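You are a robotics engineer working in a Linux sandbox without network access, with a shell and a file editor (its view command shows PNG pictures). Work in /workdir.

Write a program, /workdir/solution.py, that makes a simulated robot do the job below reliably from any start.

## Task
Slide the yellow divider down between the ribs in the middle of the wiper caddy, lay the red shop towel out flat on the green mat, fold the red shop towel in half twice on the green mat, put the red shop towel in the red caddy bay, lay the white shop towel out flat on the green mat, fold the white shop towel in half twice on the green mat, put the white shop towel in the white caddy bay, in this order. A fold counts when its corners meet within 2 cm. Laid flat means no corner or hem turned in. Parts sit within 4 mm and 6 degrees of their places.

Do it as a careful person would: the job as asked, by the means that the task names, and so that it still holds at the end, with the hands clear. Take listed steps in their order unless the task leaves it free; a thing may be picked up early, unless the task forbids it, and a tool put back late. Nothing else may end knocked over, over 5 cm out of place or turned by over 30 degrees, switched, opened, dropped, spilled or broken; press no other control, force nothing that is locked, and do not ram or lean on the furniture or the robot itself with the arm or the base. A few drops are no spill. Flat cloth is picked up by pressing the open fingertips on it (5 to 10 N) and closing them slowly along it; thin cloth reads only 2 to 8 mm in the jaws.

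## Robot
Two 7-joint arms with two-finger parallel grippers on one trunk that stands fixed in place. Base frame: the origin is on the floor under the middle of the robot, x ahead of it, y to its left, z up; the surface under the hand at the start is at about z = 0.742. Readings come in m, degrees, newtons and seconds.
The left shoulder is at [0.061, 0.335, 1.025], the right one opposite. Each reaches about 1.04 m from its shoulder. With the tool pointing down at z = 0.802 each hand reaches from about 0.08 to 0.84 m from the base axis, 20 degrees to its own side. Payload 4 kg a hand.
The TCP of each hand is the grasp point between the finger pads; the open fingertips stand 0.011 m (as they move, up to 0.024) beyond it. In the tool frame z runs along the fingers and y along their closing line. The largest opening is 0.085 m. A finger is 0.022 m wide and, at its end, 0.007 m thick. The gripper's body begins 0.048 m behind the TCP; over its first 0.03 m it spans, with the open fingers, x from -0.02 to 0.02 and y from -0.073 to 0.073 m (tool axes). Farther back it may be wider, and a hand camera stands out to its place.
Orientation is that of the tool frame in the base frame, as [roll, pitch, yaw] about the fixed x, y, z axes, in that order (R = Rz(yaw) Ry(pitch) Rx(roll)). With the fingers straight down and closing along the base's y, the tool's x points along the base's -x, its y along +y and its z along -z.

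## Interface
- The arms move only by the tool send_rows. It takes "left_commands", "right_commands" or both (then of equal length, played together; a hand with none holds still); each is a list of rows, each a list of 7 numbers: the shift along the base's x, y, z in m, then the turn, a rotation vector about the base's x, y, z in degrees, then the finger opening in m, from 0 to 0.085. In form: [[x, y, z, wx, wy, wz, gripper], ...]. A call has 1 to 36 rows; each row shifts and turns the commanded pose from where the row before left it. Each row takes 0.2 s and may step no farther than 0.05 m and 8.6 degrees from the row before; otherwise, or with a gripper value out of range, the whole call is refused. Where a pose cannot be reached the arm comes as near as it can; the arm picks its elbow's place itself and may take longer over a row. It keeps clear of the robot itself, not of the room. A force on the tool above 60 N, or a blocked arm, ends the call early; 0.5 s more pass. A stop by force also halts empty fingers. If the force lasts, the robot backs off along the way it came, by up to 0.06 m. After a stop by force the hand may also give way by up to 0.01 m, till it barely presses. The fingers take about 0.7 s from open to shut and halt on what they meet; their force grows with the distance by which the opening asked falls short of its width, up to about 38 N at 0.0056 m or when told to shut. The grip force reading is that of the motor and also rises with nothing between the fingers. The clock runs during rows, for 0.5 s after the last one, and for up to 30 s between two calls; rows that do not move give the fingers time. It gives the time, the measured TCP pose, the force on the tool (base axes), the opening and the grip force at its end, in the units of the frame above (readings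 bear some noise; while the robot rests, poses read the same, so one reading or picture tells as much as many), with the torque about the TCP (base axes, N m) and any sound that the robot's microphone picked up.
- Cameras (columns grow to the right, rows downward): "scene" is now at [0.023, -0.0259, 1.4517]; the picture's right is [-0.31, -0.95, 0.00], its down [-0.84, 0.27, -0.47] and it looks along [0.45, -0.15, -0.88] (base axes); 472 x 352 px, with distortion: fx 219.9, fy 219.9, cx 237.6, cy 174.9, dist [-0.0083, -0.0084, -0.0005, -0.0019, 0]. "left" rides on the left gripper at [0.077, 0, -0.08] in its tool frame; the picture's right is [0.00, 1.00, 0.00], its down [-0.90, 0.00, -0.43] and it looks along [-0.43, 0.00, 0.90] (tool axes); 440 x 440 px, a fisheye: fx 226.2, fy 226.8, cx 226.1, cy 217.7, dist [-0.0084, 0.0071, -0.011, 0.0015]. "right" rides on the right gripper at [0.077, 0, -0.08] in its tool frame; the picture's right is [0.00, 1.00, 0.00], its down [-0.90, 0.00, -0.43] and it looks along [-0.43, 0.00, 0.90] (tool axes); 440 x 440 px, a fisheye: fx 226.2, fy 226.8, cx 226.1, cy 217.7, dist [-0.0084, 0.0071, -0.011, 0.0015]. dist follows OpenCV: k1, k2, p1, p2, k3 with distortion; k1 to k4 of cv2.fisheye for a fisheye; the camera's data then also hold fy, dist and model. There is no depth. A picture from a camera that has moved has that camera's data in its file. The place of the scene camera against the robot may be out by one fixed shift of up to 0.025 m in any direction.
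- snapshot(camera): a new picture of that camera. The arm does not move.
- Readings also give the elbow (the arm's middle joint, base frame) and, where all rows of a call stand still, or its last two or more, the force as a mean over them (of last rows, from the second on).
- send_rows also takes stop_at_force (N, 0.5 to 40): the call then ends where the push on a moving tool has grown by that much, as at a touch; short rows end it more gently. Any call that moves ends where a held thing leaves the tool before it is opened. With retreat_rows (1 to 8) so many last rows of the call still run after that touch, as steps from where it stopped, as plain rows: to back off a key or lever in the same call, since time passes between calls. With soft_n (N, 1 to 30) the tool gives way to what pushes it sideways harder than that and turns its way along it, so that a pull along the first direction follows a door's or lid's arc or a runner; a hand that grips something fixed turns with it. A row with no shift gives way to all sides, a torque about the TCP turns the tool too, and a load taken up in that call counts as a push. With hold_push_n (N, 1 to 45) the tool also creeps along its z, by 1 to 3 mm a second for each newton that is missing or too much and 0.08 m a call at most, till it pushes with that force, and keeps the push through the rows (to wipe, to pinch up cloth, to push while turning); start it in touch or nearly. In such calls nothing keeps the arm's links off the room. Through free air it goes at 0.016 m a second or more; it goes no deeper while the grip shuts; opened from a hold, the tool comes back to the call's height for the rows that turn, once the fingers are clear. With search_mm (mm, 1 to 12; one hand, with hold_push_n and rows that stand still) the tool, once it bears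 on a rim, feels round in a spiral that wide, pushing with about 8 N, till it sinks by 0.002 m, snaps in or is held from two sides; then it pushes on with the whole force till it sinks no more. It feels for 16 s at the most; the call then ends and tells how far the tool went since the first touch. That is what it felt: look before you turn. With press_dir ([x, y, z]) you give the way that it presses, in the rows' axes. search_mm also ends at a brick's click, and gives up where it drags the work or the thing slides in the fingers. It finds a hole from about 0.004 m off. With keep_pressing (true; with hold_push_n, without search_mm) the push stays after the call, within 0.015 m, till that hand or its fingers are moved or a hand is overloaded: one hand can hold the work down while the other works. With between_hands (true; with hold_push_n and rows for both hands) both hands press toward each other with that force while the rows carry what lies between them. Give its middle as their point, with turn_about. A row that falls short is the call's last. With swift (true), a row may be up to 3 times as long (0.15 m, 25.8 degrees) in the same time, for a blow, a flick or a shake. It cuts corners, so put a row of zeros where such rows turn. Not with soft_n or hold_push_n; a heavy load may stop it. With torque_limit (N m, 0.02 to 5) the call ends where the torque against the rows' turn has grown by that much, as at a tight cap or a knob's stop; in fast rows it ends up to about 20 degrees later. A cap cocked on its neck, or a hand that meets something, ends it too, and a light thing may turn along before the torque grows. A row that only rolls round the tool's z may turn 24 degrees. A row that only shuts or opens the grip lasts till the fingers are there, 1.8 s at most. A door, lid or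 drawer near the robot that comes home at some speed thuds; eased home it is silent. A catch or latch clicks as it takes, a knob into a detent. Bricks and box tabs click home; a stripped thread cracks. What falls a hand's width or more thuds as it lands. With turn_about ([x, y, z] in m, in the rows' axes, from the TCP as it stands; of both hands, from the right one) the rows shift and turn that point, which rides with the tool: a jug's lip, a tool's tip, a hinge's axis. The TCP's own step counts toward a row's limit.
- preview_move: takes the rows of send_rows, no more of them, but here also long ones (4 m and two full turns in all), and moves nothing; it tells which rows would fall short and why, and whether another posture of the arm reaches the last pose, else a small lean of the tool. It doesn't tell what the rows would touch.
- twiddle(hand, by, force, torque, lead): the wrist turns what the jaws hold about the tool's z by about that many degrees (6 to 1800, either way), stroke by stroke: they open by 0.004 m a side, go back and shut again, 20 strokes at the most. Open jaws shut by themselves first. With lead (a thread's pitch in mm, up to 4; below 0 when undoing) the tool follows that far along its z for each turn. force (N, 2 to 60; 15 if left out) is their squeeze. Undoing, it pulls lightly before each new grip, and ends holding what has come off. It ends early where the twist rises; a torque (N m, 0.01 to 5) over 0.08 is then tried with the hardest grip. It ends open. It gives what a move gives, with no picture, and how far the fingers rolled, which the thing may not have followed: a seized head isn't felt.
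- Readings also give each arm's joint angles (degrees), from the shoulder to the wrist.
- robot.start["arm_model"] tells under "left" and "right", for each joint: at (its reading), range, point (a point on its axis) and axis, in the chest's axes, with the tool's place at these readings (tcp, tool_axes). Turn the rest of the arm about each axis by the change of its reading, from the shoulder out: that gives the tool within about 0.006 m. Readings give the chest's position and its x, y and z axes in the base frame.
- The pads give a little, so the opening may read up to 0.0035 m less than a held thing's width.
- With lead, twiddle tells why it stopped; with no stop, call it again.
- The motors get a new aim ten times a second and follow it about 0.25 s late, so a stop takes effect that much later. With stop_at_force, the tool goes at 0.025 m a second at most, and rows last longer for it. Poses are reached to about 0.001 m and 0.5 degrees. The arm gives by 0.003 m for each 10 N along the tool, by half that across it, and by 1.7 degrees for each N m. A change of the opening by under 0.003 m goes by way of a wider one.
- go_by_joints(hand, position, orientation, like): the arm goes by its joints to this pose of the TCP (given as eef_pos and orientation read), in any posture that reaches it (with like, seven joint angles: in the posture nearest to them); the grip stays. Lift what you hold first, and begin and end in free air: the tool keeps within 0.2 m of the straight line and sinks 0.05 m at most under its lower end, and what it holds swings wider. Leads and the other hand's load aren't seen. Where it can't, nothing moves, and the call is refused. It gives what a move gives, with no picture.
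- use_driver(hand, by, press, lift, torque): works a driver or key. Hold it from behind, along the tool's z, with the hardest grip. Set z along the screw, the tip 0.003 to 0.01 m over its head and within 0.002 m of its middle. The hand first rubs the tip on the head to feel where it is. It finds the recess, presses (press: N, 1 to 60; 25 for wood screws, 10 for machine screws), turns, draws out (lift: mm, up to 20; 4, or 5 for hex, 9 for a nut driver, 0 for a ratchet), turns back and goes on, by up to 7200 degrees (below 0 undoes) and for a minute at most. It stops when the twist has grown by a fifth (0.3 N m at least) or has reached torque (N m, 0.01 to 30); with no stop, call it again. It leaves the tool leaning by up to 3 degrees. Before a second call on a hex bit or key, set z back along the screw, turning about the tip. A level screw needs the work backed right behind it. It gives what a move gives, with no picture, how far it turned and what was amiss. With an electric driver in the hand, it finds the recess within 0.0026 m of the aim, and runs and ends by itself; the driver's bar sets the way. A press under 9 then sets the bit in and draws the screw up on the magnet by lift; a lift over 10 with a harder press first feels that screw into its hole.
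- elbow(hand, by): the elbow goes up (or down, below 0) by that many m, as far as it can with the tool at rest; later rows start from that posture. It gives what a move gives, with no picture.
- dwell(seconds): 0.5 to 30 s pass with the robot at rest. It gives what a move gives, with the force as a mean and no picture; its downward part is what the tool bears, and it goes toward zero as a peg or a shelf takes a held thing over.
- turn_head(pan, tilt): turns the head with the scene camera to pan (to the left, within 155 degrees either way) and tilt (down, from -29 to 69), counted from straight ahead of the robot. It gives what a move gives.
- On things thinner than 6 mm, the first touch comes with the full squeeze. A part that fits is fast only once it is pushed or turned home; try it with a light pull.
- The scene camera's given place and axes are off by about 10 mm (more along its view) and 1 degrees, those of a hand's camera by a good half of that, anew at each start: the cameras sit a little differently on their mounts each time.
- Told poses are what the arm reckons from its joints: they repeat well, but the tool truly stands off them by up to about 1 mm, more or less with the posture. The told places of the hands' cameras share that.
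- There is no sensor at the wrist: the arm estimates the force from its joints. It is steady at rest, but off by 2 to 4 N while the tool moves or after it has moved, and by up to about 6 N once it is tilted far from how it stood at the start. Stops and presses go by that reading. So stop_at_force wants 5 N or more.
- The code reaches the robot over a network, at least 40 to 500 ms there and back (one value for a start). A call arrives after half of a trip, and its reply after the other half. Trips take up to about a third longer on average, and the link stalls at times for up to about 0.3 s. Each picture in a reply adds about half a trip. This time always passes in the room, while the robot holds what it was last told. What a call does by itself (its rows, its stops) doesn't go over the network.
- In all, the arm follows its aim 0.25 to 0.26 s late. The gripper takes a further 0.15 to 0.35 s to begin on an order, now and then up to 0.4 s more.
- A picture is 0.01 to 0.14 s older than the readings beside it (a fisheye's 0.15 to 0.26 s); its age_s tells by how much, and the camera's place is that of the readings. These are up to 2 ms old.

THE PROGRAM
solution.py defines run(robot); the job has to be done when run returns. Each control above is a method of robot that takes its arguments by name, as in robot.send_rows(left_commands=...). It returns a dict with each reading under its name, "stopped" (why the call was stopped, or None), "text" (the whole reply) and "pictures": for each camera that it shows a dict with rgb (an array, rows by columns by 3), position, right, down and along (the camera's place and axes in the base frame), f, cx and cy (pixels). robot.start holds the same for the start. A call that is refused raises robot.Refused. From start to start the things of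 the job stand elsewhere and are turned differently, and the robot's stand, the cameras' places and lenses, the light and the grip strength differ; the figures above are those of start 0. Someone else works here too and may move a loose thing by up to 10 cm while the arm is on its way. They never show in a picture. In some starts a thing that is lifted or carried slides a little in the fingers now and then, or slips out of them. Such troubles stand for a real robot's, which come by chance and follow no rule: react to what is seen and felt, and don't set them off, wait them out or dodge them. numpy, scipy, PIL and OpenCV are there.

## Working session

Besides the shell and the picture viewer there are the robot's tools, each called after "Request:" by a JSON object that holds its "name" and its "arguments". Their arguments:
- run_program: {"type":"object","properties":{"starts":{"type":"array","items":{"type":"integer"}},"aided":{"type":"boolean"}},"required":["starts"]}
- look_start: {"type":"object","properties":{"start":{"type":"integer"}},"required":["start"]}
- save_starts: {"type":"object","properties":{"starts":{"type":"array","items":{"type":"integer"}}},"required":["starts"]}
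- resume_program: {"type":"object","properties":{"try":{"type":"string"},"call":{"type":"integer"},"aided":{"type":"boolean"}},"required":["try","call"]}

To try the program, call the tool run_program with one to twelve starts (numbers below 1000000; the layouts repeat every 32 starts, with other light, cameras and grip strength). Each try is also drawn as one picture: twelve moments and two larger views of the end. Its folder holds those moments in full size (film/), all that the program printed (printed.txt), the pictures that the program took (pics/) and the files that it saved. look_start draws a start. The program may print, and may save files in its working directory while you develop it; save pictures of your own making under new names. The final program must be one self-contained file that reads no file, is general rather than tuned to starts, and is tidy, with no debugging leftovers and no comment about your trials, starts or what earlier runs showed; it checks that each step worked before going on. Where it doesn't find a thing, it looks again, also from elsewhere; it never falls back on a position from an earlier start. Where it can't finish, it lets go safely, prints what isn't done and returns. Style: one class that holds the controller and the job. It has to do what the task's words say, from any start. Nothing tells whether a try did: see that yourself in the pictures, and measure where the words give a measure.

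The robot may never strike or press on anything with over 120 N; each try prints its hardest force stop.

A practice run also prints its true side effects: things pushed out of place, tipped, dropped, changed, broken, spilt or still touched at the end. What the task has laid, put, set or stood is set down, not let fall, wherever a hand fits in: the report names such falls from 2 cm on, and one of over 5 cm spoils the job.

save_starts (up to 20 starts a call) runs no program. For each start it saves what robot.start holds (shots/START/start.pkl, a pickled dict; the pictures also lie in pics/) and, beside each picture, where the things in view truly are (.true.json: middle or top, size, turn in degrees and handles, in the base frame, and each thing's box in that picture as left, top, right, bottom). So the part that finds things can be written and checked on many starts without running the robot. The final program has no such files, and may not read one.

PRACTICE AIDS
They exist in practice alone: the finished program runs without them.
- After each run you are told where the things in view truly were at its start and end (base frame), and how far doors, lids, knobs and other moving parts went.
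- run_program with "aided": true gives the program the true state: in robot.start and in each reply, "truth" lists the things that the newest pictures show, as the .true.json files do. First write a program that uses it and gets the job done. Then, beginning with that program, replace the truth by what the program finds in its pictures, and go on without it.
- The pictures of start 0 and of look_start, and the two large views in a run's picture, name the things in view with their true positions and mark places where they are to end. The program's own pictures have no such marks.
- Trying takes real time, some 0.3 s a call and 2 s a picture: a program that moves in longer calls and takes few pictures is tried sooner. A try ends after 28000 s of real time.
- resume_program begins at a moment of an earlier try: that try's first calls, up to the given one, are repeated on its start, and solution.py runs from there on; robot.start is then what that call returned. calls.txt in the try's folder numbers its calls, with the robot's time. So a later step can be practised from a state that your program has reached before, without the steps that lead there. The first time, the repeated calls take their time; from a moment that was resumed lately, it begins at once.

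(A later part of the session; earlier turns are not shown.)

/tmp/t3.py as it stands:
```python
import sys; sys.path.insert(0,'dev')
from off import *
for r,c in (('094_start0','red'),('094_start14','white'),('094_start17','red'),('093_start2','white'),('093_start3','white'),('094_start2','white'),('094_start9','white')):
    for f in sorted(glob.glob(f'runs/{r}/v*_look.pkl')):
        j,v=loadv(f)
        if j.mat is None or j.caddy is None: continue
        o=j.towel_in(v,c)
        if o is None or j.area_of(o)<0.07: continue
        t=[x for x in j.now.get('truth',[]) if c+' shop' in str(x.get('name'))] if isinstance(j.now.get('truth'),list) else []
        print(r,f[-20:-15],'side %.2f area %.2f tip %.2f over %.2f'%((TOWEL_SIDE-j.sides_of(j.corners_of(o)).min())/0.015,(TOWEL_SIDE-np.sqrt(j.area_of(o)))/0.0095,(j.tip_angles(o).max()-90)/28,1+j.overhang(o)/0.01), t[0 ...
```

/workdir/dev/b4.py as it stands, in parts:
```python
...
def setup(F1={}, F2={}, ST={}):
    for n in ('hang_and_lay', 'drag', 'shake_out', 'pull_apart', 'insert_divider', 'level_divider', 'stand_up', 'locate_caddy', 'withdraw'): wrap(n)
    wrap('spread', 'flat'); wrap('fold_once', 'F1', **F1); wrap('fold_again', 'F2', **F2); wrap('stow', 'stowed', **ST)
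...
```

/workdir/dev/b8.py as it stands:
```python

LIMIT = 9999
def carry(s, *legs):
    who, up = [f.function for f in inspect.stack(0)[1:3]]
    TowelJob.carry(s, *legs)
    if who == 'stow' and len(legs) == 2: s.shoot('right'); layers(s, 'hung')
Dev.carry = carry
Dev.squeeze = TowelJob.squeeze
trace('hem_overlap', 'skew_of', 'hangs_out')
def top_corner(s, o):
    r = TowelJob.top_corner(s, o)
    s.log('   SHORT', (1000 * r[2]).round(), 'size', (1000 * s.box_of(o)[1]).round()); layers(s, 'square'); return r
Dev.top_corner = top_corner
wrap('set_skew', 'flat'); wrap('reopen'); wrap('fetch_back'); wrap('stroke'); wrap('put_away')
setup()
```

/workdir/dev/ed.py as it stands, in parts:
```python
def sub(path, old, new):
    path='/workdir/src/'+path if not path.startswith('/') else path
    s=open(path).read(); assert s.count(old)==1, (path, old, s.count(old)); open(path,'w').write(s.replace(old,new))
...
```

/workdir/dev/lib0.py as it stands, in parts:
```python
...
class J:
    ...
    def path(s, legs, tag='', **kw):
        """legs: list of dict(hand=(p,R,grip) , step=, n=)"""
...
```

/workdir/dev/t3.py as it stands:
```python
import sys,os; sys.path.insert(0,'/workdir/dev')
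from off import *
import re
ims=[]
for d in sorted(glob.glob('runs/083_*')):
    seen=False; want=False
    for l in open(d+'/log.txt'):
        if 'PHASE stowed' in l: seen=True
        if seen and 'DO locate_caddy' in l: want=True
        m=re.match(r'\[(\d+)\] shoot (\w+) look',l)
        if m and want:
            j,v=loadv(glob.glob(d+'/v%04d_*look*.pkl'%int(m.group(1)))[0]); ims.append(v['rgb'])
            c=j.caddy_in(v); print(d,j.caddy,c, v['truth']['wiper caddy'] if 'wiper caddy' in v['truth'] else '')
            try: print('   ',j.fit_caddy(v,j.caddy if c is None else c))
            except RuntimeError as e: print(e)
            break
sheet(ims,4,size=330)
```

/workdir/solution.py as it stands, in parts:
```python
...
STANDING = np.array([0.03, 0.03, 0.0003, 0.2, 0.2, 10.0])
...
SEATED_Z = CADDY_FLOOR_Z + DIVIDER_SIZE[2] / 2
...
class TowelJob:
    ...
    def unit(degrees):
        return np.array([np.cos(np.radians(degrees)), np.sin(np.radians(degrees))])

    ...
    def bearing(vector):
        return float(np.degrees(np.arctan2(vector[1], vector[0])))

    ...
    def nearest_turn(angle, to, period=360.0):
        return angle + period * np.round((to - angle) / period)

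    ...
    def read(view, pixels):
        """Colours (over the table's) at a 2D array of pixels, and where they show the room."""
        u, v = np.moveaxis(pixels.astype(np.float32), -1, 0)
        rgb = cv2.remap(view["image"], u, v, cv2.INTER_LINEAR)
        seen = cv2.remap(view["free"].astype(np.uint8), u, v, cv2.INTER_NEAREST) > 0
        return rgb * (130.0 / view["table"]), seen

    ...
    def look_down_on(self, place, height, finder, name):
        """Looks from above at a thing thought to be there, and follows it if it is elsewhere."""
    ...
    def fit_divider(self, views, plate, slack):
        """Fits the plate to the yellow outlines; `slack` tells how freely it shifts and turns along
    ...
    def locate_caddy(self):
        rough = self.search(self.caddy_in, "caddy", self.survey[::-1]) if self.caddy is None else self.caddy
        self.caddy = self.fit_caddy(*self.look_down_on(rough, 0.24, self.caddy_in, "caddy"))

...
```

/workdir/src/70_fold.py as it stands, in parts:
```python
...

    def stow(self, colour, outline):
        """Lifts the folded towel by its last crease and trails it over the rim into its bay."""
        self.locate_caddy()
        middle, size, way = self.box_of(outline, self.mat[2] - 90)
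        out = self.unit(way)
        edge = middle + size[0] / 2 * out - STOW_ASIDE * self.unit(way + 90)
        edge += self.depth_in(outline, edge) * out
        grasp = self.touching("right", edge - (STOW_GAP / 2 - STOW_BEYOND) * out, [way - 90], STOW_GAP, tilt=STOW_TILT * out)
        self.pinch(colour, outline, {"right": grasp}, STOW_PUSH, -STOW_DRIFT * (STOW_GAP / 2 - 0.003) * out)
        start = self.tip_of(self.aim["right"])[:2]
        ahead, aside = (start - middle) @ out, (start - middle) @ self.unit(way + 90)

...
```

View /workdir/pics/m.png

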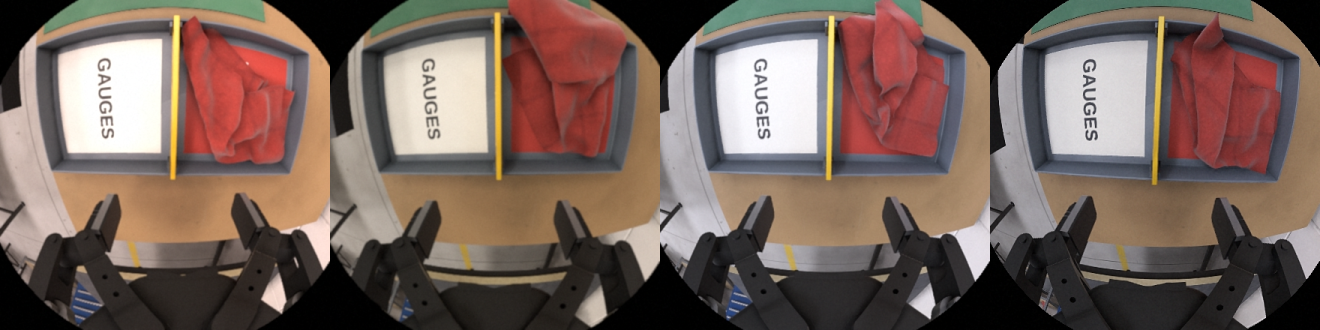

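```bash
cd /workdir && python3 - <<'EOF'
import sys; sys.path.insert(0,'dev')
from ed import *
sub('70_fold.py','''        self.locate_caddy()
        middle, size''','''        self.follow_caddy()
        middle, size''')
sub('70_fold.py','''    def stow(self''','''    def follow_caddy(self):
        """Finds the caddy anew by its seated divider, since a towel hides a bay's label."""
        view, plate = self.look_down_on(self.caddy, 0.24, self.divider_in, "divider")
        length = max(plate[1].as_matrix().T, key=lambda axis: abs(axis[:2] @ self.unit(self.caddy[2] + 90)))
        upright = np.r_[plate[0][:2], SEATED_Z], Rotation.from_euler("z", self.bearing(length), degrees=True)
        plate, _ = self.fit_divider([view], upright, STANDING)
        self.caddy = np.r_[plate[0][:2], self.nearest_turn(self.bearing(plate[1].as_matrix()[:, 1]), self.caddy[2], 180)]

    def stow(self''')
sub('70_fold.py','''        length = max(plate[1].as_matrix().T, key=lambda axis: abs(axis[:2] @ self.unit(self.caddy[2] + 90)))
        upright = np.r_[plate[0][:2], SEATED_Z], Rotation.from_euler("z", self.bearing(length), degrees=True)
''','''        upright = np.r_[plate[0][:2], SEATED_Z], Rotation.from_euler("z", self.bearing(plate[1].as_matrix()[:, 0]), degrees=True)
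''')
s=open('dev/t3.py').read()
a=s.index("            c=j.caddy_in"); b=s.index("            break")
s=s[:a]+"            j.look=lambda *a: v; j.follow_caddy(); t=v['truth']['wiper caddy']; print(d,j.caddy,t['centre'],t['yaw'])\n"+s[b:]
open('dev/t3.py','w').write(s)
EOF
time python3 dev/t3.py; ./mk.sh dev/b4.py dev/b8.py && python3 -c "import solution" && tail -22 solution.py | head -5; sed -i "s/'locate_caddy', 'withdraw'/'locate_caddy', 'follow_caddy', 'withdraw'/" dev/b4.py; ./mk.sh dev/b4.py dev/b8.py; python3 -m pyflakes solution.py 2>&1 | head
```

```text
runs/083_start0 [ 0.5212 -0.478  -0.7372] [0.521, -0.48, 0.762] -91.0
runs/083_start1 [ 0.5201 -0.4247 -0.0103] [0.52, -0.425, 0.762] -90.0
runs/083_start15 [ 0.5708 -0.4751  0.1921] [0.57, -0.475, 0.762] -90.0
runs/083_start9 [ 0.5706 -0.3838 -1.8503] [0.571, -0.384, 0.762] -92.0
    j = Dev(robot)
    try:
        j.work()
        j.log('DONE t', j.robot.t)
    except Exception:
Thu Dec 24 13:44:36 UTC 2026
python3.13: No module named pyflakes
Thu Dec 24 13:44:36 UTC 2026
real	0m0.920s
user	0m1.047s
sys	0m0.088s
```

Request:
{"name": "run_program", "arguments": {"starts": [64,65,67,70,71,72,73,78,79,82,86,87], "aided": true}}

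```text
start 64: the program ran to its end; ended at 924 s after 318 calls; force stops 0; side effects: none; picture: runs/098_start64/film.png
truly, at the start (base frame, m): yellow divider middle [0.709, -0.208, 0.774], turned -84.0 degrees; red shop towel middle [0.43, 0.181, 0.754], its own corners [[0.352, 0.239, 0.746], [0.381, 0.156, 0.766], [0.532, 0.128, 0.741], [0.481, 0.27, 0.741]], 28% lying open; green mat top [0.483, -0.14, 0.742], turned -90.0 degrees; red caddy bay top [0.62, -0.475, 0.744], turned -90.0 degrees; white shop towel middle [0.657, 0.178, 0.751], its own corners [[0.567, 0.087, 0.741], [0.718, 0.078, 0.741], [0.767, 0.245, 0.741], [0.629, 0.257, 0.759]], 33% lying open; white caddy bay top [0.42, -0.475, 0.744], turned -90.0 degrees; wiper caddy middle [0.52, -0.475, 0.762], turned -90.0 degrees; divider rest middle [0.709, -0.208, 0.751], turned -84.0 degrees
truly, at the end (base frame, m): yellow divider middle [0.52, -0.474, 0.774], turned -90.0 degrees; red shop towel middle [0.487, -0.216, 0.754], its own corners [[0.529, -0.161, 0.756], [0.487, -0.255, 0.76], [0.476, -0.234, 0.76], [0.485, -0.219, 0.771]], 27% lying open; green mat top [0.483, -0.14, 0.742], turned -90.0 degrees; red caddy bay top [0.62, -0.475, 0.744], turned -90.0 degrees; white shop towel middle [0.656, 0.176, 0.751], its own corners [[0.587, 0.061, 0.742], [0.718, 0.078, 0.741], [0.767, 0.245, 0.741], [0.629, 0.256, 0.76]], 35% lying open; white caddy bay top [0.42, -0.475, 0.744], turned -90.0 degrees; wiper caddy middle [0.52, -0.475, 0.762], turned -90.0 degrees
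Taking up the red towel again: the cloth could not be carried there
The red towel does not lie neatly and is spread again.
The red towel does not lie neatly and is spread again.
Not done: spreading, folding and stowing the red towel; spreading, folding and stowing the white towel

start 65: the program ran to its end; ended at 920 s after 376 calls; force stops 0; side effects: none; picture: runs/098_start65/film.png
truly, at the start (base frame, m): yellow divider middle [0.764, -0.128, 0.774], turned -91.0 degrees; red shop towel middle [0.404, 0.232, 0.754], its own corners [[0.333, 0.3, 0.747], [0.352, 0.215, 0.766], [0.497, 0.167, 0.741], [0.465, 0.313, 0.741]], 27% lying open; green mat top [0.483, -0.09, 0.742], turned -90.0 degrees; red caddy bay top [0.62, -0.425, 0.744], turned -90.0 degrees; white shop towel middle [0.653, 0.291, 0.751], its own corners [[0.562, 0.201, 0.741], [0.713, 0.191, 0.741], [0.751, 0.347, 0.741], [0.627, 0.369, 0.76]], 33% lying open; white caddy bay top [0.42, -0.425, 0.744], turned -90.0 degrees; wiper caddy middle [0.52, -0.425, 0.762], turned -90.0 degrees; divider rest middle [0.764, -0.128, 0.751], turned -91.0 degrees
truly, at the end (base frame, m): yellow divider middle [0.521, -0.424, 0.774], turned -90.0 degrees; red shop towel middle [0.612, -0.435, 0.749], its own corners [[0.524, -0.377, 0.745], [0.538, -0.372, 0.745], [0.54, -0.371, 0.745], [0.545, -0.357, 0.745]], 27% lying open; green mat top [0.483, -0.09, 0.742], turned -90.0 degrees; red caddy bay top [0.62, -0.425, 0.744], turned -90.0 degrees; white shop towel middle [0.612, -0.098, 0.753], its own corners [[0.58, -0.096, 0.743], [0.64, -0.212, 0.759], [0.49, -0.09, 0.743], [0.65, 0.092, 0.743]], 35% lying open; white caddy bay top [0.42, -0.425, 0.744], turned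 -90.0 degrees; wiper caddy middle [0.52, -0.425, 0.762], turned -90.0 degrees
The white towel does not lie neatly and is spread again.
Not done: spreading, folding and stowing the white towel

start 67: the program ran to its end; ended at 950 s after 563 calls; force stops 0; side effects: none; picture: runs/098_start67/film.png
truly, at the start (base frame, m): yellow divider middle [0.839, -0.081, 0.774], turned -69.0 degrees; red shop towel middle [0.538, 0.328, 0.754], its own corners [[0.468, 0.396, 0.746], [0.486, 0.31, 0.767], [0.632, 0.263, 0.741], [0.599, 0.41, 0.741]], 27% lying open; green mat top [0.583, -0.04, 0.742], turned -90.0 degrees; red caddy bay top [0.72, -0.375, 0.744], turned -90.0 degrees; white shop towel middle [0.779, 0.315, 0.751], its own corners [[0.72, 0.201, 0.741], [0.866, 0.237, 0.741], [0.857, 0.402, 0.741], [0.728, 0.383, 0.76]], 33% lying open; white caddy bay top [0.52, -0.375, 0.744], turned -90.0 degrees; wiper caddy middle [0.62, -0.375, 0.762], turned -90.0 degrees
truly, at the end (base frame, m): yellow divider middle [0.581, -0.091, 0.772], turned -90.0 degrees; red shop towel middle [0.538, 0.328, 0.754], its own corners [[0.468, 0.396, 0.746], [0.486, 0.31, 0.767], [0.632, 0.263, 0.741], [0.599, 0.41, 0.741]], 27% lying open; green mat top [0.583, -0.04, 0.742], turned -90.0 degrees; red caddy bay top [0.71, -0.366, 0.744], turned -89.0 degrees; white shop towel middle [0.779, 0.315, 0.751], its own corners [[0.72, 0.201, 0.741], [0.866, 0.237, 0.741], [0.857, 0.402, 0.741], [0.728, 0.383, 0.76]], 33% lying open; white caddy bay top [0.51, -0.368, 0.744], turned -89.0 degrees; wiper caddy middle [0.61, -0.367, 0.762], turned -89.0 degrees
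Trouble with fitting the divider: the divider did not go between the ribs
Trouble with fitting the divider: the divider did not go between the ribs
Trouble with fitting the divider: the divider did not go between the ribs
Trouble with fitting the divider: the divider did not go between the ribs
Trouble with fitting the divider: the divider did not go between the ribs
Trouble with fitting the divider: the divider did not go between the ribs
Not done: fitting the divider; spreading, folding and stowing the red towel; spreading, folding and stowing the white towel

start 70: the program ran to its end; ended at 921 s after 355 calls; force stops 0; side effects: none; picture: runs/098_start70/film.png
truly, at the start (base frame, m): yellow divider middle [0.821, -0.046, 0.774], turned -90.0 degrees; red shop towel middle [0.474, 0.388, 0.754], its own corners [[0.406, 0.459, 0.746], [0.421, 0.371, 0.767], [0.564, 0.318, 0.741], [0.539, 0.466, 0.741]], 28% lying open; green mat top [0.582, 0.01, 0.742], turned -90.0 degrees; red caddy bay top [0.72, -0.325, 0.744], turned -90.0 degrees; white shop towel middle [0.75, 0.337, 0.751], its own corners [[0.651, 0.256, 0.742], [0.799, 0.232, 0.741], [0.852, 0.384, 0.741], [0.729, 0.419, 0.759]], 33% lying open; white caddy bay top [0.52, -0.325, 0.744], turned -90.0 degrees; wiper caddy middle [0.62, -0.325, 0.762], turned -90.0 degrees
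truly, at the end (base frame, m): yellow divider middle [0.621, -0.324, 0.774], turned -90.0 degrees; red shop towel middle [0.592, -0.004, 0.745], its own corners [[0.446, -0.161, 0.743], [0.45, 0.139, 0.743], [0.737, 0.142, 0.743], [0.655, -0.138, 0.746]], 88% lying open; green mat top [0.582, 0.01, 0.742], turned -90.0 degrees; red caddy bay top [0.72, -0.325, 0.744], turned -90.0 degrees; white shop towel middle [0.75, 0.337, 0.751], its own corners [[0.651, 0.256, 0.742], [0.799, 0.232, 0.741], [0.852, 0.384, 0.741], [0.729, 0.419, 0.759]], 33% lying open; white caddy bay top [0.52, -0.325, 0.744], turned -90.0 degrees; wiper caddy middle [0.62, -0.325, 0.762], turned -90.0 degrees
The red towel does not lie neatly and is spread again.
The red towel does not lie neatly and is spread again.
Not done: spreading, folding and stowing the red towel; spreading, folding and stowing the white towel

start 71: the program ran to its end; ended at 906 s after 322 calls; force stops 0; side effects: none; picture: runs/098_start71/film.png
truly, at the start (base frame, m): yellow divider middle [0.864, -0.214, 0.774], turned -97.0 degrees; red shop towel middle [0.503, 0.275, 0.754], its own corners [[0.449, 0.359, 0.749], [0.448, 0.271, 0.767], [0.577, 0.189, 0.741], [0.581, 0.339, 0.741]], 27% lying open; green mat top [0.583, -0.09, 0.742], turned -90.0 degrees; red caddy bay top [0.72, -0.425, 0.744], turned -90.0 degrees; white shop towel middle [0.78, 0.276, 0.751], its own corners [[0.687, 0.188, 0.741], [0.837, 0.175, 0.741], [0.879, 0.331, 0.741], [0.754, 0.355, 0.759]], 33% lying open; white caddy bay top [0.52, -0.425, 0.744], turned -90.0 degrees; wiper caddy middle [0.62, -0.425, 0.762], turned -90.0 degrees
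truly, at the end (base frame, m): yellow divider middle [0.62, -0.425, 0.774], turned -90.0 degrees; red shop towel middle [0.713, -0.43, 0.748], its own corners [[0.625, -0.372, 0.745], [0.636, -0.367, 0.745], [0.65, -0.36, 0.746], [0.637, -0.359, 0.745]], 27% lying open; green mat top [0.583, -0.09, 0.742], turned -90.0 degrees; red caddy bay top [0.72, -0.425, 0.744], turned -90.0 degrees; white shop towel middle [0.576, -0.085, 0.744], its own corners [[0.428, 0.073, 0.743], [0.427, -0.216, 0.743], [0.717, -0.235, 0.745], [0.72, 0.045, 0.743]], 96% lying open; white caddy bay top [0.52, -0.425, 0.744], turned -90.0 degrees; wiper caddy middle [0.62, -0.425, 0.762], turned -90.0 degrees
The white towel does not lie neatly and is spread again.
Not done: spreading, folding and stowing the white towel

start 72: the program ran to its end; ended at 887 s after 357 calls; force stops 0; side effects: none; picture: runs/098_start72/film.png
truly, at the start (base frame, m): yellow divider middle [0.854, -0.209, 0.774], turned -92.0 degrees; red shop towel middle [0.518, 0.114, 0.754], its own corners [[0.467, 0.198, 0.747], [0.463, 0.11, 0.767], [0.59, 0.025, 0.741], [0.598, 0.176, 0.741]], 28% lying open; green mat top [0.583, -0.19, 0.742], turned -90.0 degrees; red caddy bay top [0.72, -0.525, 0.744], turned -90.0 degrees; white shop towel middle [0.782, 0.15, 0.751], its own corners [[0.675, 0.08, 0.741], [0.819, 0.039, 0.741], [0.889, 0.185, 0.741], [0.771, 0.233, 0.76]], 33% lying open; white caddy bay top [0.52, -0.525, 0.744], turned -90.0 degrees; wiper caddy middle [0.62, -0.525, 0.762], turned -90.0 degrees
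truly, at the end (base frame, m): yellow divider middle [0.62, -0.525, 0.774], turned -90.0 degrees; red shop towel middle [0.717, -0.53, 0.751], its own corners [[0.643, -0.46, 0.747], [0.653, -0.457, 0.745], [0.642, -0.456, 0.746], [0.665, -0.453, 0.746]], 24% lying open; green mat top [0.583, -0.19, 0.742], turned -90.0 degrees; red caddy bay top [0.72, -0.525, 0.744], turned -90.0 degrees; white shop towel middle [0.585, -0.142, 0.744], its own corners [[0.727, -0.305, 0.743], [0.746, -0.036, 0.743], [0.457, 0.02, 0.743], [0.432, -0.273, 0.743]], 95% lying open; white caddy bay top [0.52, -0.525, 0.744], turned -90.0 degrees; wiper caddy middle [0.62, -0.525, 0.762], turned -90.0 degrees
The white towel does not lie neatly and is spread again.
Not done: spreading, folding and stowing the white towel

start 73: the program ran to its end; ended at 916 s after 346 calls; force stops 0; side effects: none; picture: runs/098_start73/film.png
truly, at the start (base frame, m): yellow divider middle [0.777, -0.09, 0.774], turned -87.0 degrees; red shop towel middle [0.486, 0.334, 0.754], its own corners [[0.401, 0.383, 0.747], [0.44, 0.304, 0.767], [0.593, 0.293, 0.741], [0.527, 0.427, 0.741]], 27% lying open; green mat top [0.533, -0.04, 0.742], turned -90.0 degrees; red caddy bay top [0.67, -0.375, 0.744], turned -90.0 degrees; white shop towel middle [0.725, 0.263, 0.751], its own corners [[0.642, 0.167, 0.741], [0.793, 0.169, 0.741], [0.83, 0.339, 0.741], [0.692, 0.339, 0.76]], 33% lying open; white caddy bay top [0.47, -0.375, 0.744], turned -90.0 degrees; wiper caddy middle [0.57, -0.375, 0.762], turned -90.0 degrees; divider rest middle [0.777, -0.09, 0.751], turned -87.0 degrees
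truly, at the end (base frame, m): yellow divider middle [0.57, -0.375, 0.774], turned -90.0 degrees; red shop towel middle [0.674, -0.382, 0.75], its own corners [[0.593, -0.316, 0.745], [0.602, -0.313, 0.745], [0.606, -0.312, 0.746], [0.628, -0.3, 0.748]], 26% lying open; green mat top [0.533, -0.04, 0.742], turned -90.0 degrees; red caddy bay top [0.67, -0.375, 0.744], turned -90.0 degrees; white shop towel middle [0.597, -0.057, 0.748], its own corners [[0.445, 0.043, 0.745], [0.635, 0.104, 0.763], [0.565, -0.168, 0.765], [0.613, -0.195, 0.743]], 51% lying open; white caddy bay top [0.47, -0.375, 0.744], turned -90.0 degrees; wiper caddy middle [0.57, -0.375, 0.762], turned -90.0 degrees
The white towel does not lie neatly and is spread again.
Not done: spreading, folding and stowing the white towel

start 78: the program ran to its end; ended at 920 s after 326 calls; force stops 0; side effects: none; picture: runs/098_start78/film.png
truly, at the start (base frame, m): yellow divider middle [0.775, 0.025, 0.774], turned -104.0 degrees; red shop towel middle [0.444, 0.368, 0.754], its own corners [[0.36, 0.42, 0.747], [0.397, 0.34, 0.767], [0.549, 0.323, 0.741], [0.487, 0.46, 0.741]], 27% lying open; green mat top [0.533, 0.01, 0.742], turned -90.0 degrees; red caddy bay top [0.67, -0.325, 0.744], turned -90.0 degrees; white shop towel middle [0.734, 0.416, 0.751], its own corners [[0.71, 0.291, 0.741], [0.84, 0.365, 0.741], [0.785, 0.519, 0.741], [0.665, 0.467, 0.76]], 34% lying open; white caddy bay top [0.47, -0.325, 0.744], turned -90.0 degrees; wiper caddy middle [0.57, -0.325, 0.762], turned -90.0 degrees
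truly, at the end (base frame, m): yellow divider middle [0.57, -0.325, 0.774], turned -90.0 degrees; red shop towel middle [0.673, -0.334, 0.749], its own corners [[0.592, -0.263, 0.746], [0.599, -0.274, 0.745], [0.602, -0.264, 0.745], [0.613, -0.254, 0.745]], 26% lying open; green mat top [0.533, 0.01, 0.742], turned -90.0 degrees; red caddy bay top [0.67, -0.325, 0.744], turned -90.0 degrees; white shop towel middle [0.585, -0.058, 0.749], its own corners [[0.687, 0.134, 0.749], [0.457, -0.01, 0.752], [0.502, -0.213, 0.747], [0.498, -0.059, 0.744]], 45% lying open; white caddy bay top [0.47, -0.325, 0.744], turned -90.0 degrees; wiper caddy middle [0.57, -0.325, 0.762], turned -90.0 degrees
The white towel does not lie neatly and is spread again.
Not done: spreading, folding and stowing the white towel

start 79: the program ran to its end; ended at 927 s after 323 calls; force stops 0; side effects: none; picture: runs/098_start79/film.png
truly, at the start (base frame, m): yellow divider middle [0.788, -0.223, 0.774], turned -115.0 degrees; red shop towel middle [0.486, 0.179, 0.754], its own corners [[0.412, 0.244, 0.747], [0.435, 0.159, 0.767], [0.582, 0.117, 0.741], [0.544, 0.263, 0.741]], 27% lying open; green mat top [0.533, -0.14, 0.742], turned -90.0 degrees; red caddy bay top [0.67, -0.475, 0.744], turned -90.0 degrees; white shop towel middle [0.759, 0.221, 0.751], its own corners [[0.714, 0.101, 0.742], [0.855, 0.154, 0.741], [0.826, 0.315, 0.741], [0.701, 0.283, 0.76]], 34% lying open; white caddy bay top [0.47, -0.475, 0.744], turned -90.0 degrees; wiper caddy middle [0.57, -0.475, 0.762], turned -90.0 degrees; divider rest middle [0.788, -0.223, 0.751], turned -115.0 degrees
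truly, at the end (base frame, m): yellow divider middle [0.571, -0.475, 0.774], turned -90.0 degrees; red shop towel middle [0.528, -0.09, 0.751], its own corners [[0.438, -0.024, 0.743], [0.45, -0.019, 0.753], [0.462, -0.032, 0.745], [0.501, -0.02, 0.754]], 26% lying open; green mat top [0.533, -0.14, 0.742], turned -90.0 degrees; red caddy bay top [0.67, -0.475, 0.744], turned -90.0 degrees; white shop towel middle [0.759, 0.221, 0.751], its own corners [[0.714, 0.101, 0.742], [0.855, 0.154, 0.741], [0.826, 0.315, 0.741], [0.701, 0.283, 0.76]], 34% lying open; white caddy bay top [0.47, -0.475, 0.744], turned -90.0 degrees; wiper caddy middle [0.57, -0.475, 0.762], turned -90.0 degrees
Taking up the red towel again: the red towel hung over the caddy's rim
The red towel does not lie neatly and is spread again.
The red towel does not lie neatly and is spread again.
Not done: spreading, folding and stowing the red towel; spreading, folding and stowing the white towel

start 82: the program ran to its end; ended at 901 s after 342 calls; force stops 0; side effects: none; picture: runs/098_start82/film.png
truly, at the start (base frame, m): yellow divider middle [0.799, -0.27, 0.774], turned -96.0 degrees; red shop towel middle [0.477, 0.166, 0.754], its own corners [[0.423, 0.249, 0.747], [0.422, 0.16, 0.767], [0.553, 0.081, 0.741], [0.555, 0.232, 0.741]], 27% lying open; green mat top [0.533, -0.19, 0.742], turned -90.0 degrees; red caddy bay top [0.67, -0.525, 0.744], turned -90.0 degrees; white shop towel middle [0.716, 0.172, 0.751], its own corners [[0.666, 0.054, 0.742], [0.808, 0.1, 0.741], [0.796, 0.272, 0.741], [0.66, 0.238, 0.759]], 33% lying open; white caddy bay top [0.47, -0.525, 0.744], turned -90.0 degrees; wiper caddy middle [0.57, -0.525, 0.762], turned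 -90.0 degrees
truly, at the end (base frame, m): yellow divider middle [0.571, -0.525, 0.774], turned -90.0 degrees; red shop towel middle [0.671, -0.533, 0.748], its own corners [[0.581, -0.467, 0.745], [0.599, -0.467, 0.745], [0.621, -0.455, 0.745], [0.607, -0.452, 0.745]], 28% lying open; green mat top [0.533, -0.19, 0.742], turned -90.0 degrees; red caddy bay top [0.67, -0.525, 0.744], turned -90.0 degrees; white shop towel middle [0.533, -0.168, 0.745], its own corners [[0.694, -0.019, 0.743], [0.398, -0.016, 0.743], [0.376, -0.304, 0.749], [0.642, -0.286, 0.743]], 94% lying open; white caddy bay top [0.47, -0.525, 0.744], turned -90.0 degrees; wiper caddy middle [0.57, -0.525, 0.762], turned -90.0 degrees
The white towel does not lie neatly and is spread again.
Not done: spreading, folding and stowing the white towel

start 86: the program ran to its end; ended at 936 s after 336 calls; force stops 0; side effects: none; picture: runs/098_start86/film.png
truly, at the start (base frame, m): yellow divider middle [0.761, -0.142, 0.774], turned -76.0 degrees; red shop towel middle [0.42, 0.328, 0.754], its own corners [[0.362, 0.408, 0.748], [0.365, 0.32, 0.767], [0.499, 0.246, 0.741], [0.496, 0.395, 0.741]], 27% lying open; green mat top [0.483, -0.04, 0.742], turned -90.0 degrees; red caddy bay top [0.62, -0.375, 0.744], turned -90.0 degrees; white shop towel middle [0.683, 0.33, 0.751], its own corners [[0.642, 0.209, 0.741], [0.78, 0.265, 0.741], [0.752, 0.429, 0.741], [0.624, 0.389, 0.76]], 33% lying open; white caddy bay top [0.42, -0.375, 0.744], turned -90.0 degrees; wiper caddy middle [0.52, -0.375, 0.762], turned -90.0 degrees; divider rest middle [0.761, -0.142, 0.751], turned -76.0 degrees
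truly, at the end (base frame, m): yellow divider middle [0.52, -0.375, 0.774], turned -90.0 degrees; red shop towel middle [0.622, -0.38, 0.749], its own corners [[0.537, -0.315, 0.747], [0.543, -0.313, 0.745], [0.558, -0.307, 0.746], [0.562, -0.303, 0.748]], 25% lying open; green mat top [0.483, -0.04, 0.742], turned -90.0 degrees; red caddy bay top [0.62, -0.375, 0.744], turned -90.0 degrees; white shop towel middle [0.497, -0.079, 0.748], its own corners [[0.401, -0.028, 0.743], [0.428, -0.015, 0.75], [0.435, -0.009, 0.748], [0.423, -0.014, 0.743]], 27% lying open; white caddy bay top [0.42, -0.375, 0.744], turned -90.0 degrees; wiper caddy middle [0.52, -0.375, 0.762], turned -90.0 degrees
The white towel does not lie neatly and is spread again.
The white towel does not lie neatly and is spread again.
Not done: spreading, folding and stowing the white towel

start 87: the program ran to its end; ended at 923 s after 370 calls; force stops 0; side effects: none; picture: runs/098_start87/film.png
truly, at the start (base frame, m): yellow divider middle [0.757, -0.262, 0.774], turned -88.0 degrees; red shop towel middle [0.445, 0.105, 0.754], its own corners [[0.377, 0.176, 0.748], [0.392, 0.089, 0.767], [0.535, 0.034, 0.741], [0.509, 0.183, 0.741]], 27% lying open; green mat top [0.483, -0.19, 0.742], turned -90.0 degrees; red caddy bay top [0.62, -0.525, 0.744], turned -90.0 degrees; white shop towel middle [0.675, 0.201, 0.751], its own corners [[0.592, 0.104, 0.741], [0.742, 0.106, 0.741], [0.775, 0.268, 0.741], [0.641, 0.278, 0.76]], 33% lying open; white caddy bay top [0.42, -0.525, 0.744], turned -90.0 degrees; wiper caddy middle [0.52, -0.525, 0.762], turned -90.0 degrees; divider rest middle [0.757, -0.262, 0.751], turned -88.0 degrees
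truly, at the end (base frame, m): yellow divider middle [0.521, -0.525, 0.774], turned -90.0 degrees; red shop towel middle [0.562, -0.165, 0.745], its own corners [[0.493, -0.322, 0.743], [0.495, -0.317, 0.744], [0.492, -0.017, 0.743], [0.493, -0.02, 0.743]], 49% lying open; green mat top [0.483, -0.19, 0.742], turned -90.0 degrees; red caddy bay top [0.62, -0.525, 0.744], turned -90.0 degrees; white shop towel middle [0.675, 0.201, 0.751], its own corners [[0.592, 0.104, 0.741], [0.742, 0.106, 0.741], [0.775, 0.268, 0.741], [0.641, 0.278, 0.76]], 33% lying open; white caddy bay top [0.42, -0.525, 0.744], turned -90.0 degrees; wiper caddy middle [0.52, -0.525, 0.762], turned -90.0 degrees
Taking up the red towel again: the red towel hung over the caddy's rim
The red towel does not lie neatly and is spread again.
Spreading the red towel again: the cloth could not be carried there
Taking up the red towel again: the red towel was not where it had been seen
Taking up the red towel again: the red towel was not where it had been seen
Taking up the red towel again: the red towel was not where it had been seen
Taking up the red towel again: the red towel was not where it had been seen
Taking up the red towel again: the red towel was not where it had been seen
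Taking up the red towel again: the red towel was not where it had been seen
Taking up the red towel again: the red towel was not where it had been seen
Taking up the red towel again: the red towel was not where it had been seen
Taking up the red towel again: the red towel was not where it had been seen
Taking up the red towel again: the red towel was not where it had been seen
Taking up the red towel again: the red towel was not where it had been seen
Taking up the red towel again: the red towel was not where it had been seen
Taking up the red towel again: the red towel was not where it had been seen
Taking up the red towel again: the red towel was not where it had been seen
Taking up the red towel again: the red towel was not where it had been seen
Taking up the red towel again: the red towel was not where it had been seen
Taking up the red towel again: the red towel was not where it had been seen
Taking up the red towel again: the red towel was not where it had been seen
Taking up the red towel again: the red towel was not where it had been seen
Taking up the red towel again: the red towel was not where it had been seen
Taking up the red towel again: the red towel was not where it had been seen
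Taking up the red towel again: the red towel was not where it had been seen
Taking up the red towel again: the red towel was not where it had been seen
Trouble with spreading, folding and stowing the red towel: the red towel did not come out neatly folded
Not done: spreading, folding and stowing the red towel; spreading, folding and stowing the white towel
```

```bash
cd /workdir; for d in runs/098_*; do echo == $d; grep -h 'PHASE F\|SHORT\|PHASE square\|PHASE stowed\|TROUBLE\|Error\|DO reopen\|DO put_away\|DO fetch\|hangs_out' $d/log.txt | uniq | cut -c1-105 | sed 's/  */ /g' | head -42; done | head -330
```

```text
== runs/098_start64
 DO put_away t 101.4
 PHASE F1 max 6 x [ -3 -0 5 -1] y [-150 -149 149 151] z [ 2 1 1 2] at [441 -111] top 0.755 0
 TROUBLE in fold_again the cloth could not be carried there
 DO reopen t 323.7
 PHASE F1 max 11 x [ 4 -2 4 -4] y [-149 -149 152 147] z [ 10 3 1 6] at [442 -126] top 0.758 
 SHORT [0. 0.] size [172. 192.]
 PHASE square max 83 x [-22 37 25 -39] y [-24 21 16 -13] z [ 1 1 1 1] at [508 3] top 0.774
 PHASE F2 max 83 x [-22 37 25 -39] y [-24 21 16 -13] z [ 1 1 1 1] at [508 3] top 0.774 0.3
 DO reopen t 869.4
== runs/098_start65
 DO put_away t 82.0
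 PHASE F1 max 6 x [ -1 1 3 -2] y [-151 -149 148 151] z [ 2 1 1 2] at [440 -61] top 0.755 0.
 SHORT [0. 0.] size [155. 156.]
 PHASE square max 11 x [ -1 1 4 -3] y [ -7 -1 3 4] z [ 1 1 1 2] at [459 -9] top 0.776
 PHASE F2 max 11 x [ -1 1 4 -3] y [ -7 -1 3 4] z [ 1 1 1 2] at [459 -9] top 0.776 0.2
 SHORT [0. 0.] size [155. 156.]
 PHASE square max 11 x [ -1 1 4 -3] y [ -7 -1 3 4] z [ 1 1 1 2] at [459 -9] top 0.776
 >> hangs_out(red) = False
 PHASE stowed max 29 x [ 1 3 8 -13] y [ -3 -2 12 -8] z [ 3 3 3 3] at [537 -369] top 0.76
 DO put_away t 308.2
 PHASE F1 max 5 x [ 4 0 -2 -2] y [-150 -148 148 150] z [ 3 1 1 2] at [442 -82] top 0.757 0.
 SHORT [28. 0.] size [169. 154.]
 PHASE square max 35 x [-17 -6 8 16] y [ -7 5 -1 4] z [ 1 1 2 4] at [468 -12] top 0.771
 SHORT [27. 0.] size [168. 155.]
 PHASE square max 33 x [-16 -6 8 14] y [ -9 4 0 5] z [ 1 2 2 3] at [440 -15] top 0.771
 PHASE F2 max 32 x [-15 -6 8 14] y [ -9 4 1 5] z [ 1 2 2 3] at [415 -20] top 0.771 0.2
 SHORT [27. 1.] size [168. 155.]
 PHASE square max 32 x [-15 -6 8 14] y [ -9 4 1 5] z [ 1 2 2 3] at [415 -20] top 0.771
 DO reopen t 531.3
== runs/098_start67
 TROUBLE in insert_divider the divider did not go between the ribs
== runs/098_start70
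 DO put_away t 108.8
 PHASE F1 max 30 x [-16 12 4 -1] y [-145 -155 143 157] z [ 1 1 1 1] at [438 -5] top 0.757 0
 DO reopen t 260.6
 PHASE F1 max 6 x [ 1 5 -3 -3] y [-147 -152 147 151] z [ 2 1 1 1] at [445 -9] top 0.759 0.
 SHORT [0. 0.] size [164. 182.]
 PHASE square max 50 x [ -9 24 -6 -10] y [-14 22 -4 -4] z [ 1 1 2 3] at [474 18] top 0.771
 PHASE F2 max 50 x [ -9 24 -6 -10] y [-14 22 -4 -4] z [ 1 1 2 3] at [474 18] top 0.771 0.2
 DO reopen t 423.8
== runs/098_start71
 DO put_away t 133.8
 PHASE F1 max 7 x [ -1 5 -0 -3] y [-148 -152 148 153] z [ 1 1 1 2] at [442 -67] top 0.756 0.
 SHORT [0. 0.] size [160. 157.]
 PHASE square max 21 x [ -8 8 4 -4] y [-11 4 4 3] z [ 1 1 1 2] at [458 -10] top 0.772
 PHASE F2 max 21 x [ -8 8 4 -4] y [-11 4 4 3] z [ 1 1 1 2] at [458 -10] top 0.772 0.2
 SHORT [0. 0.] size [160. 157.]
 PHASE square max 21 x [ -8 8 4 -4] y [-11 4 4 3] z [ 1 1 1 2] at [458 -10] top 0.772
 >> hangs_out(red) = False
 PHASE stowed max 28 x [ -1 13 0 -12] y [ -2 4 6 -8] z [ 3 4 3 3] at [637 -364] top 0.77
 DO put_away t 403.8
 PHASE F1 max 10 x [ 3 0 -3 -1] y [-142 -152 143 151] z [ 2 1 1 1] at [441 -78] top 0.753 0
 SHORT [21. 0.] size [157. 158.]
 PHASE square max 23 x [ -4 -6 -4 14] y [ -8 7 -3 5] z [ 1 2 4 4] at [450 -20] top 0.762
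 SHORT [19. 1.] size [158. 157.]
 PHASE square max 20 x [ -3 -7 -3 12] y [ -8 7 -4 5] z [ 1 2 4 4] at [431 -24] top 0.761
 PHASE F2 max 19 x [ -2 -7 -2 12] y [ -8 7 -5 5] z [ 1 2 3 4] at [414 -30] top 0.761 0.2
 SHORT [18. 2.] size [158. 157.]
 PHASE square max 19 x [ -2 -7 -2 12] y [ -8 7 -5 5] z [ 1 2 3 4] at [414 -30] top 0.761
 DO reopen t 627.4
== runs/098_start72
 DO put_away t 106.7
 PHASE F1 max 7 x [ 2 1 2 -4] y [-150 -148 148 151] z [ 7 1 1 2] at [440 -164] top 0.755 0
 SHORT [0. 0.] size [159. 156.]
 PHASE square max 13 x [ 4 1 2 -6] y [ -5 -1 4 3] z [ 1 2 3 3] at [459 -12] top 0.766
 PHASE F2 max 13 x [ 4 1 2 -6] y [ -5 -1 4 3] z [ 1 2 3 3] at [459 -12] top 0.766 0.2
 SHORT [0. 0.] size [159. 156.]
 PHASE square max 13 x [ 4 1 2 -6] y [ -5 -1 4 3] z [ 1 2 3 3] at [459 -12] top 0.766
 >> hangs_out(red) = False
 PHASE stowed max 23 x [ 2 -9 14 -8] y [ -0 0 4 -4] z [ 3 4 4 5] at [651 -456] top 0.77
 DO put_away t 379.1
 PHASE F1 max 9 x [ 4 2 -4 -2] y [-144 -152 144 150] z [ 2 1 1 1] at [440 -178] top 0.754 0
 SHORT [16. 1.] size [166. 156.]
 PHASE square max 22 x [ -8 -8 8 8] y [-10 4 6 1] z [ 2 4 2 3] at [464 -13] top 0.757
 SHORT [16. 2.] size [168. 164.]
 PHASE square max 21 x [ -6 -8 7 7] y [-11 3 6 2] z [ 1 4 2 3] at [449 -15] top 0.757
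 PHASE F2 max 20 x [ -6 -8 6 6] y [-10 3 6 2] z [ 1 4 3 3] at [436 -19] top 0.757 0.2
 SHORT [15. 2.] size [166. 163.]
 PHASE square max 20 x [ -6 -8 6 6] y [-10 3 6 2] z [ 1 4 3 3] at [436 -19] top 0.757
 DO reopen t 564.8
== runs/098_start73
 DO put_away t 73.0
 PHASE F1 max 5 x [ 0 2 2 -4] y [-151 -149 149 150] z [ 2 1 1 2] at [442 -34] top 0.757 0.
 SHORT [0. 0.] size [161. 160.]
 PHASE square max 21 x [ 3 7 1 -11] y [ -4 6 4 -6] z [ 1 1 2 2] at [459 -8] top 0.771
 PHASE F2 max 21 x [ 3 7 1 -11] y [ -4 6 4 -6] z [ 1 1 2 2] at [459 -8] top 0.771 0.2
 SHORT [0. 0.] size [161. 160.]
 PHASE square max 21 x [ 3 7 1 -11] y [ -4 6 4 -6] z [ 1 1 2 2] at [459 -8] top 0.771
 >> hangs_out(red) = False
 PHASE stowed max 39 x [ -5 -1 21 -14] y [ -3 -2 10 -6] z [ 3 4 6 3] at [607 -310] top 0.77
 DO put_away t 313.5
 PHASE F1 max 6 x [ -1 1 0 0] y [-148 -152 148 152] z [ 1 1 2 6] at [439 -48] top 0.754 0.
 SHORT [23. 0.] size [164. 155.]
 PHASE square max 27 x [-10 -8 4 15] y [ -6 0 3 2] z [ 1 3 4 7] at [452 -13] top 0.767
 SHORT [23. 0.] size [163. 155.]
 PHASE square max 26 x [-10 -8 4 14] y [ -6 -0 4 4] z [ 1 3 4 8] at [430 -16] top 0.766
 PHASE F2 max 24 x [ -9 -8 4 12] y [ -6 -0 4 4] z [ 1 3 4 8] at [410 -18] top 0.766 0.2
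 SHORT [22. 0.] size [164. 154.]
 PHASE square max 24 x [ -9 -8 4 12] y [ -6 -0 4 4] z [ 1 3 4 8] at [410 -18] top 0.766
 DO reopen t 570.5
== runs/098_start78
 DO put_away t 131.2
 PHASE F1 max 6 x [ 2 6 -1 -6] y [-150 -151 148 152] z [ 1 1 1 1] at [443 -8] top 0.759 0.
 SHORT [0. 0.] size [157. 156.]
 PHASE square max 18 x [ 1 10 -3 -8] y [ -6 2 2 2] z [ 1 1 1 3] at [455 14] top 0.774
 PHASE F2 max 18 x [ 1 10 -3 -8] y [ -6 2 2 2] z [ 1 1 1 3] at [455 14] top 0.774 0.2
 SHORT [0. 0.] size [157. 156.]
 PHASE square max 18 x [ 1 10 -3 -8] y [ -6 2 2 2] z [ 1 1 1 3] at [455 14] top 0.774
 >> hangs_out(red) = False
 PHASE stowed max 24 x [ -2 0 12 -10] y [-10 -0 10 1] z [ 3 3 3 4] at [602 -264] top 0.76
 DO put_away t 447.3
 PHASE F1 max 4 x [ -2 1 1 -1] y [-148 -151 148 152] z [ 1 1 3 3] at [440 -19] top 0.755 0.
 SHORT [0. 0.] size [254. 169.]
 PHASE square max 224 x [-99 49 119 -69] y [-10 -28 40 -2] z [ 2 0 3 3] at [537 16] top 0.77
 PHASE F2 max 224 x [-99 49 119 -69] y [-10 -28 40 -2] z [ 2 0 3 3] at [537 16] top 0.774 0.
 DO reopen t 686.9
== runs/098_start79
 DO put_away t 97.9
 PHASE F1 max 22 x [ -5 -3 11 -4] y [-146 -145 138 153] z [ 2 1 0 5] at [444 -117] top 0.755 
 SHORT [0. 0.] size [154. 158.]
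 PHASE square max 13 x [ -3 5 2 -3] y [ -6 4 2 1] z [ 1 1 1 11] at [455 -11] top 0.771
 PHASE F2 max 13 x [ -3 5 2 -3] y [ -6 4 2 1] z [ 1 1 1 11] at [455 -11] top 0.771 0.2
 SHORT [0. 0.] size [154. 158.]
 PHASE square max 13 x [ -3 5 2 -3] y [ -6 4 2 1] z [ 1 1 1 11] at [455 -11] top 0.771
 >> hangs_out(red) = True
 TROUBLE in stow the red towel hung over the caddy's rim
 DO fetch_back t 405.3
 DO reopen t 440.9
 PHASE F1 max 26 x [ -4 4 -11 12] y [-146 -152 144 153] z [ 6 1 1 9] at [443 -126] top 0.76 0
 SHORT [0. 0.] size [174. 154.]
 PHASE square max 64 x [-25 -13 -1 38] y [ -0 5 -8 4] z [ 1 11 3 12] at [463 -24] top 0.789
 PHASE F2 max 64 x [-25 -13 -1 38] y [ -0 5 -8 4] z [ 1 11 3 12] at [463 -24] top 0.789 0.2
 DO reopen t 922.0
== runs/098_start82
 DO put_away t 77.0
 PHASE F1 max 9 x [ 15 6 -6 -14] y [-150 -148 150 150] z [ 3 1 1 1] at [450 -168] top 0.767 0
 SHORT [0. 0.] size [168. 156.]
 PHASE square max 33 x [ 1 17 -2 -16] y [ -6 2 4 1] z [ 1 2 1 1] at [468 -10] top 0.764
 PHASE F2 max 33 x [ 1 17 -2 -16] y [ -6 2 4 1] z [ 1 2 1 1] at [468 -10] top 0.764 0.2
 SHORT [0. 0.] size [168. 156.]
 PHASE square max 33 x [ 1 17 -2 -16] y [ -6 2 4 1] z [ 1 2 1 1] at [468 -10] top 0.764
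 >> hangs_out(red) = False
 PHASE stowed max 42 x [ -3 19 5 -21] y [ -7 5 8 -7] z [ 3 3 3 3] at [602 -460] top 0.76
 DO put_away t 322.7
 PHASE F1 max 7 x [ 2 -0 -2 -0] y [-145 -151 145 151] z [ 2 1 1 1] at [440 -177] top 0.754 0
 SHORT [20. 1.] size [159. 155.]
 PHASE square max 27 x [ -7 -7 -1 15] y [-10 6 -2 6] z [ 1 2 3 6] at [452 -20] top 0.771
 SHORT [20. 1.] size [159. 156.]
 PHASE square max 26 x [ -6 -7 -1 14] y [-10 6 -2 6] z [ 1 3 3 6] at [433 -24] top 0.771
 PHASE F2 max 26 x [ -6 -7 -0 14] y [-10 6 -2 6] z [ 1 3 3 6] at [415 -27] top 0.771 0.2
 SHORT [19. 2.] size [158. 156.]
 PHASE square max 26 x [ -6 -7 -0 14] y [-10 6 -2 6] z [ 1 3 3 6] at [415 -27] top 0.771
 DO reopen t 511.7
== runs/098_start86
 DO put_away t 92.5
 PHASE F1 max 9 x [ 2 2 1 -6] y [-149 -147 146 151] z [ 4 1 1 3] at [442 -37] top 0.759 0.
 SHORT [0. 0.] size [162. 156.]
 PHASE square max 17 x [ 1 7 3 -10] y [ -7 2 4 1] z [ 1 2 2 6] at [454 -8] top 0.767
 PHASE F2 max 17 x [ 1 7 3 -10] y [ -7 2 4 1] z [ 1 2 2 6] at [454 -8] top 0.767 0.2
 SHORT [0. 0.] size [162. 156.]
 PHASE square max 17 x [ 1 7 3 -10] y [ -7 2 4 1] z [ 1 2 2 6] at [454 -8] top 0.767
 >> hangs_out(red) = False
 PHASE stowed max 28 x [ -7 8 12 -13] y [ -4 2 6 -6] z [ 3 4 6 5] at [550 -310] top 0.76
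 DO put_away t 380.5
 PHASE F1 max 4 x [ -0 2 -2 -0] y [-151 -150 148 152] z [ 1 1 1 2] at [438 -50] top 0.754 0.
 SHORT [18. 0.] size [167. 153.]
 PHASE square max 24 x [-10 -6 8 9] y [ -0 -12 7 6] z [ 1 4 1 5] at [451 -17] top 0.771
 SHORT [18. 0.] size [166. 154.]
 PHASE square max 23 x [-10 -6 8 8] y [ -1 -12 7 7] z [ 2 4 2 5] at [436 -19] top 0.772
 PHASE F2 max 23 x [ -9 -4 7 6] y [ -2 -12 8 6] z [ 1 4 2 5] at [420 -23] top 0.772 0.2
 SHORT [16. 0.] size [165. 155.]
 PHASE square max 23 x [ -9 -4 7 6] y [ -2 -12 8 6] z [ 1 4 2 5] at [420 -23] top 0.772
 DO reopen t 649.3
 PHASE F1 max 16 x [ 1 7 -2 -6] y [-152 -140 150 142] z [ 13 7 1 2] at [445 -50] top 0.755 0
 SHORT [25. 0.] size [180. 156.]
 PHASE square max 39 x [-22 1 13 8] y [-10 2 7 2] z [ 1 1 5 7] at [465 -15] top 0.771
 SHORT [24. 1.] size [177. 156.]
 PHASE square max 40 x [-22 2 14 6] y [-12 2 8 2] z [ 1 1 6 8] at [444 -16] top 0.77 
 PHASE F2 max 39 x [-21 1 13 6] y [-12 2 8 2] z [ 1 1 6 8] at [422 -16] top 0.77 0.27
 DO reopen t 930.7
== runs/098_start87
 DO put_away t 79.3
 PHASE F1 max 5 x [ -2 3 0 -2] y [-150 -148 147 151] z [ 2 1 1 2] at [442 -162] top 0.754 0
 SHORT [0. 0.] size [155. 157.]
 PHASE square max 15 x [ -4 6 4 -4] y [ -8 2 4 2] z [ 1 1 2 2] at [460 -10] top 0.769
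 PHASE F2 max 15 x [ -4 6 4 -4] y [ -8 2 4 2] z [ 1 1 2 2] at [460 -10] top 0.769 0.2
 SHORT [0. 0.] size [155. 157.]
 PHASE square max 15 x [ -4 6 4 -4] y [ -8 2 4 2] z [ 1 1 2 2] at [460 -10] top 0.769
 >> hangs_out(red) = True
 TROUBLE in stow the red towel hung over the caddy's rim
 DO fetch_back t 343.9
 DO reopen t 381.2
 TROUBLE in hang_and_lay the cloth could not be carried there
 PHASE F1 max 3 x [ 3 -0 -0 -2] y [-149 -149 149 148] z [ 2 1 1 2] at [439 -177] top 0.757 0
 TROUBLE in fold_again the red towel was not where it had been seen
 TROUBLE in put_away the red towel did not come out neatly folded
 DO put_away t 863.7
```

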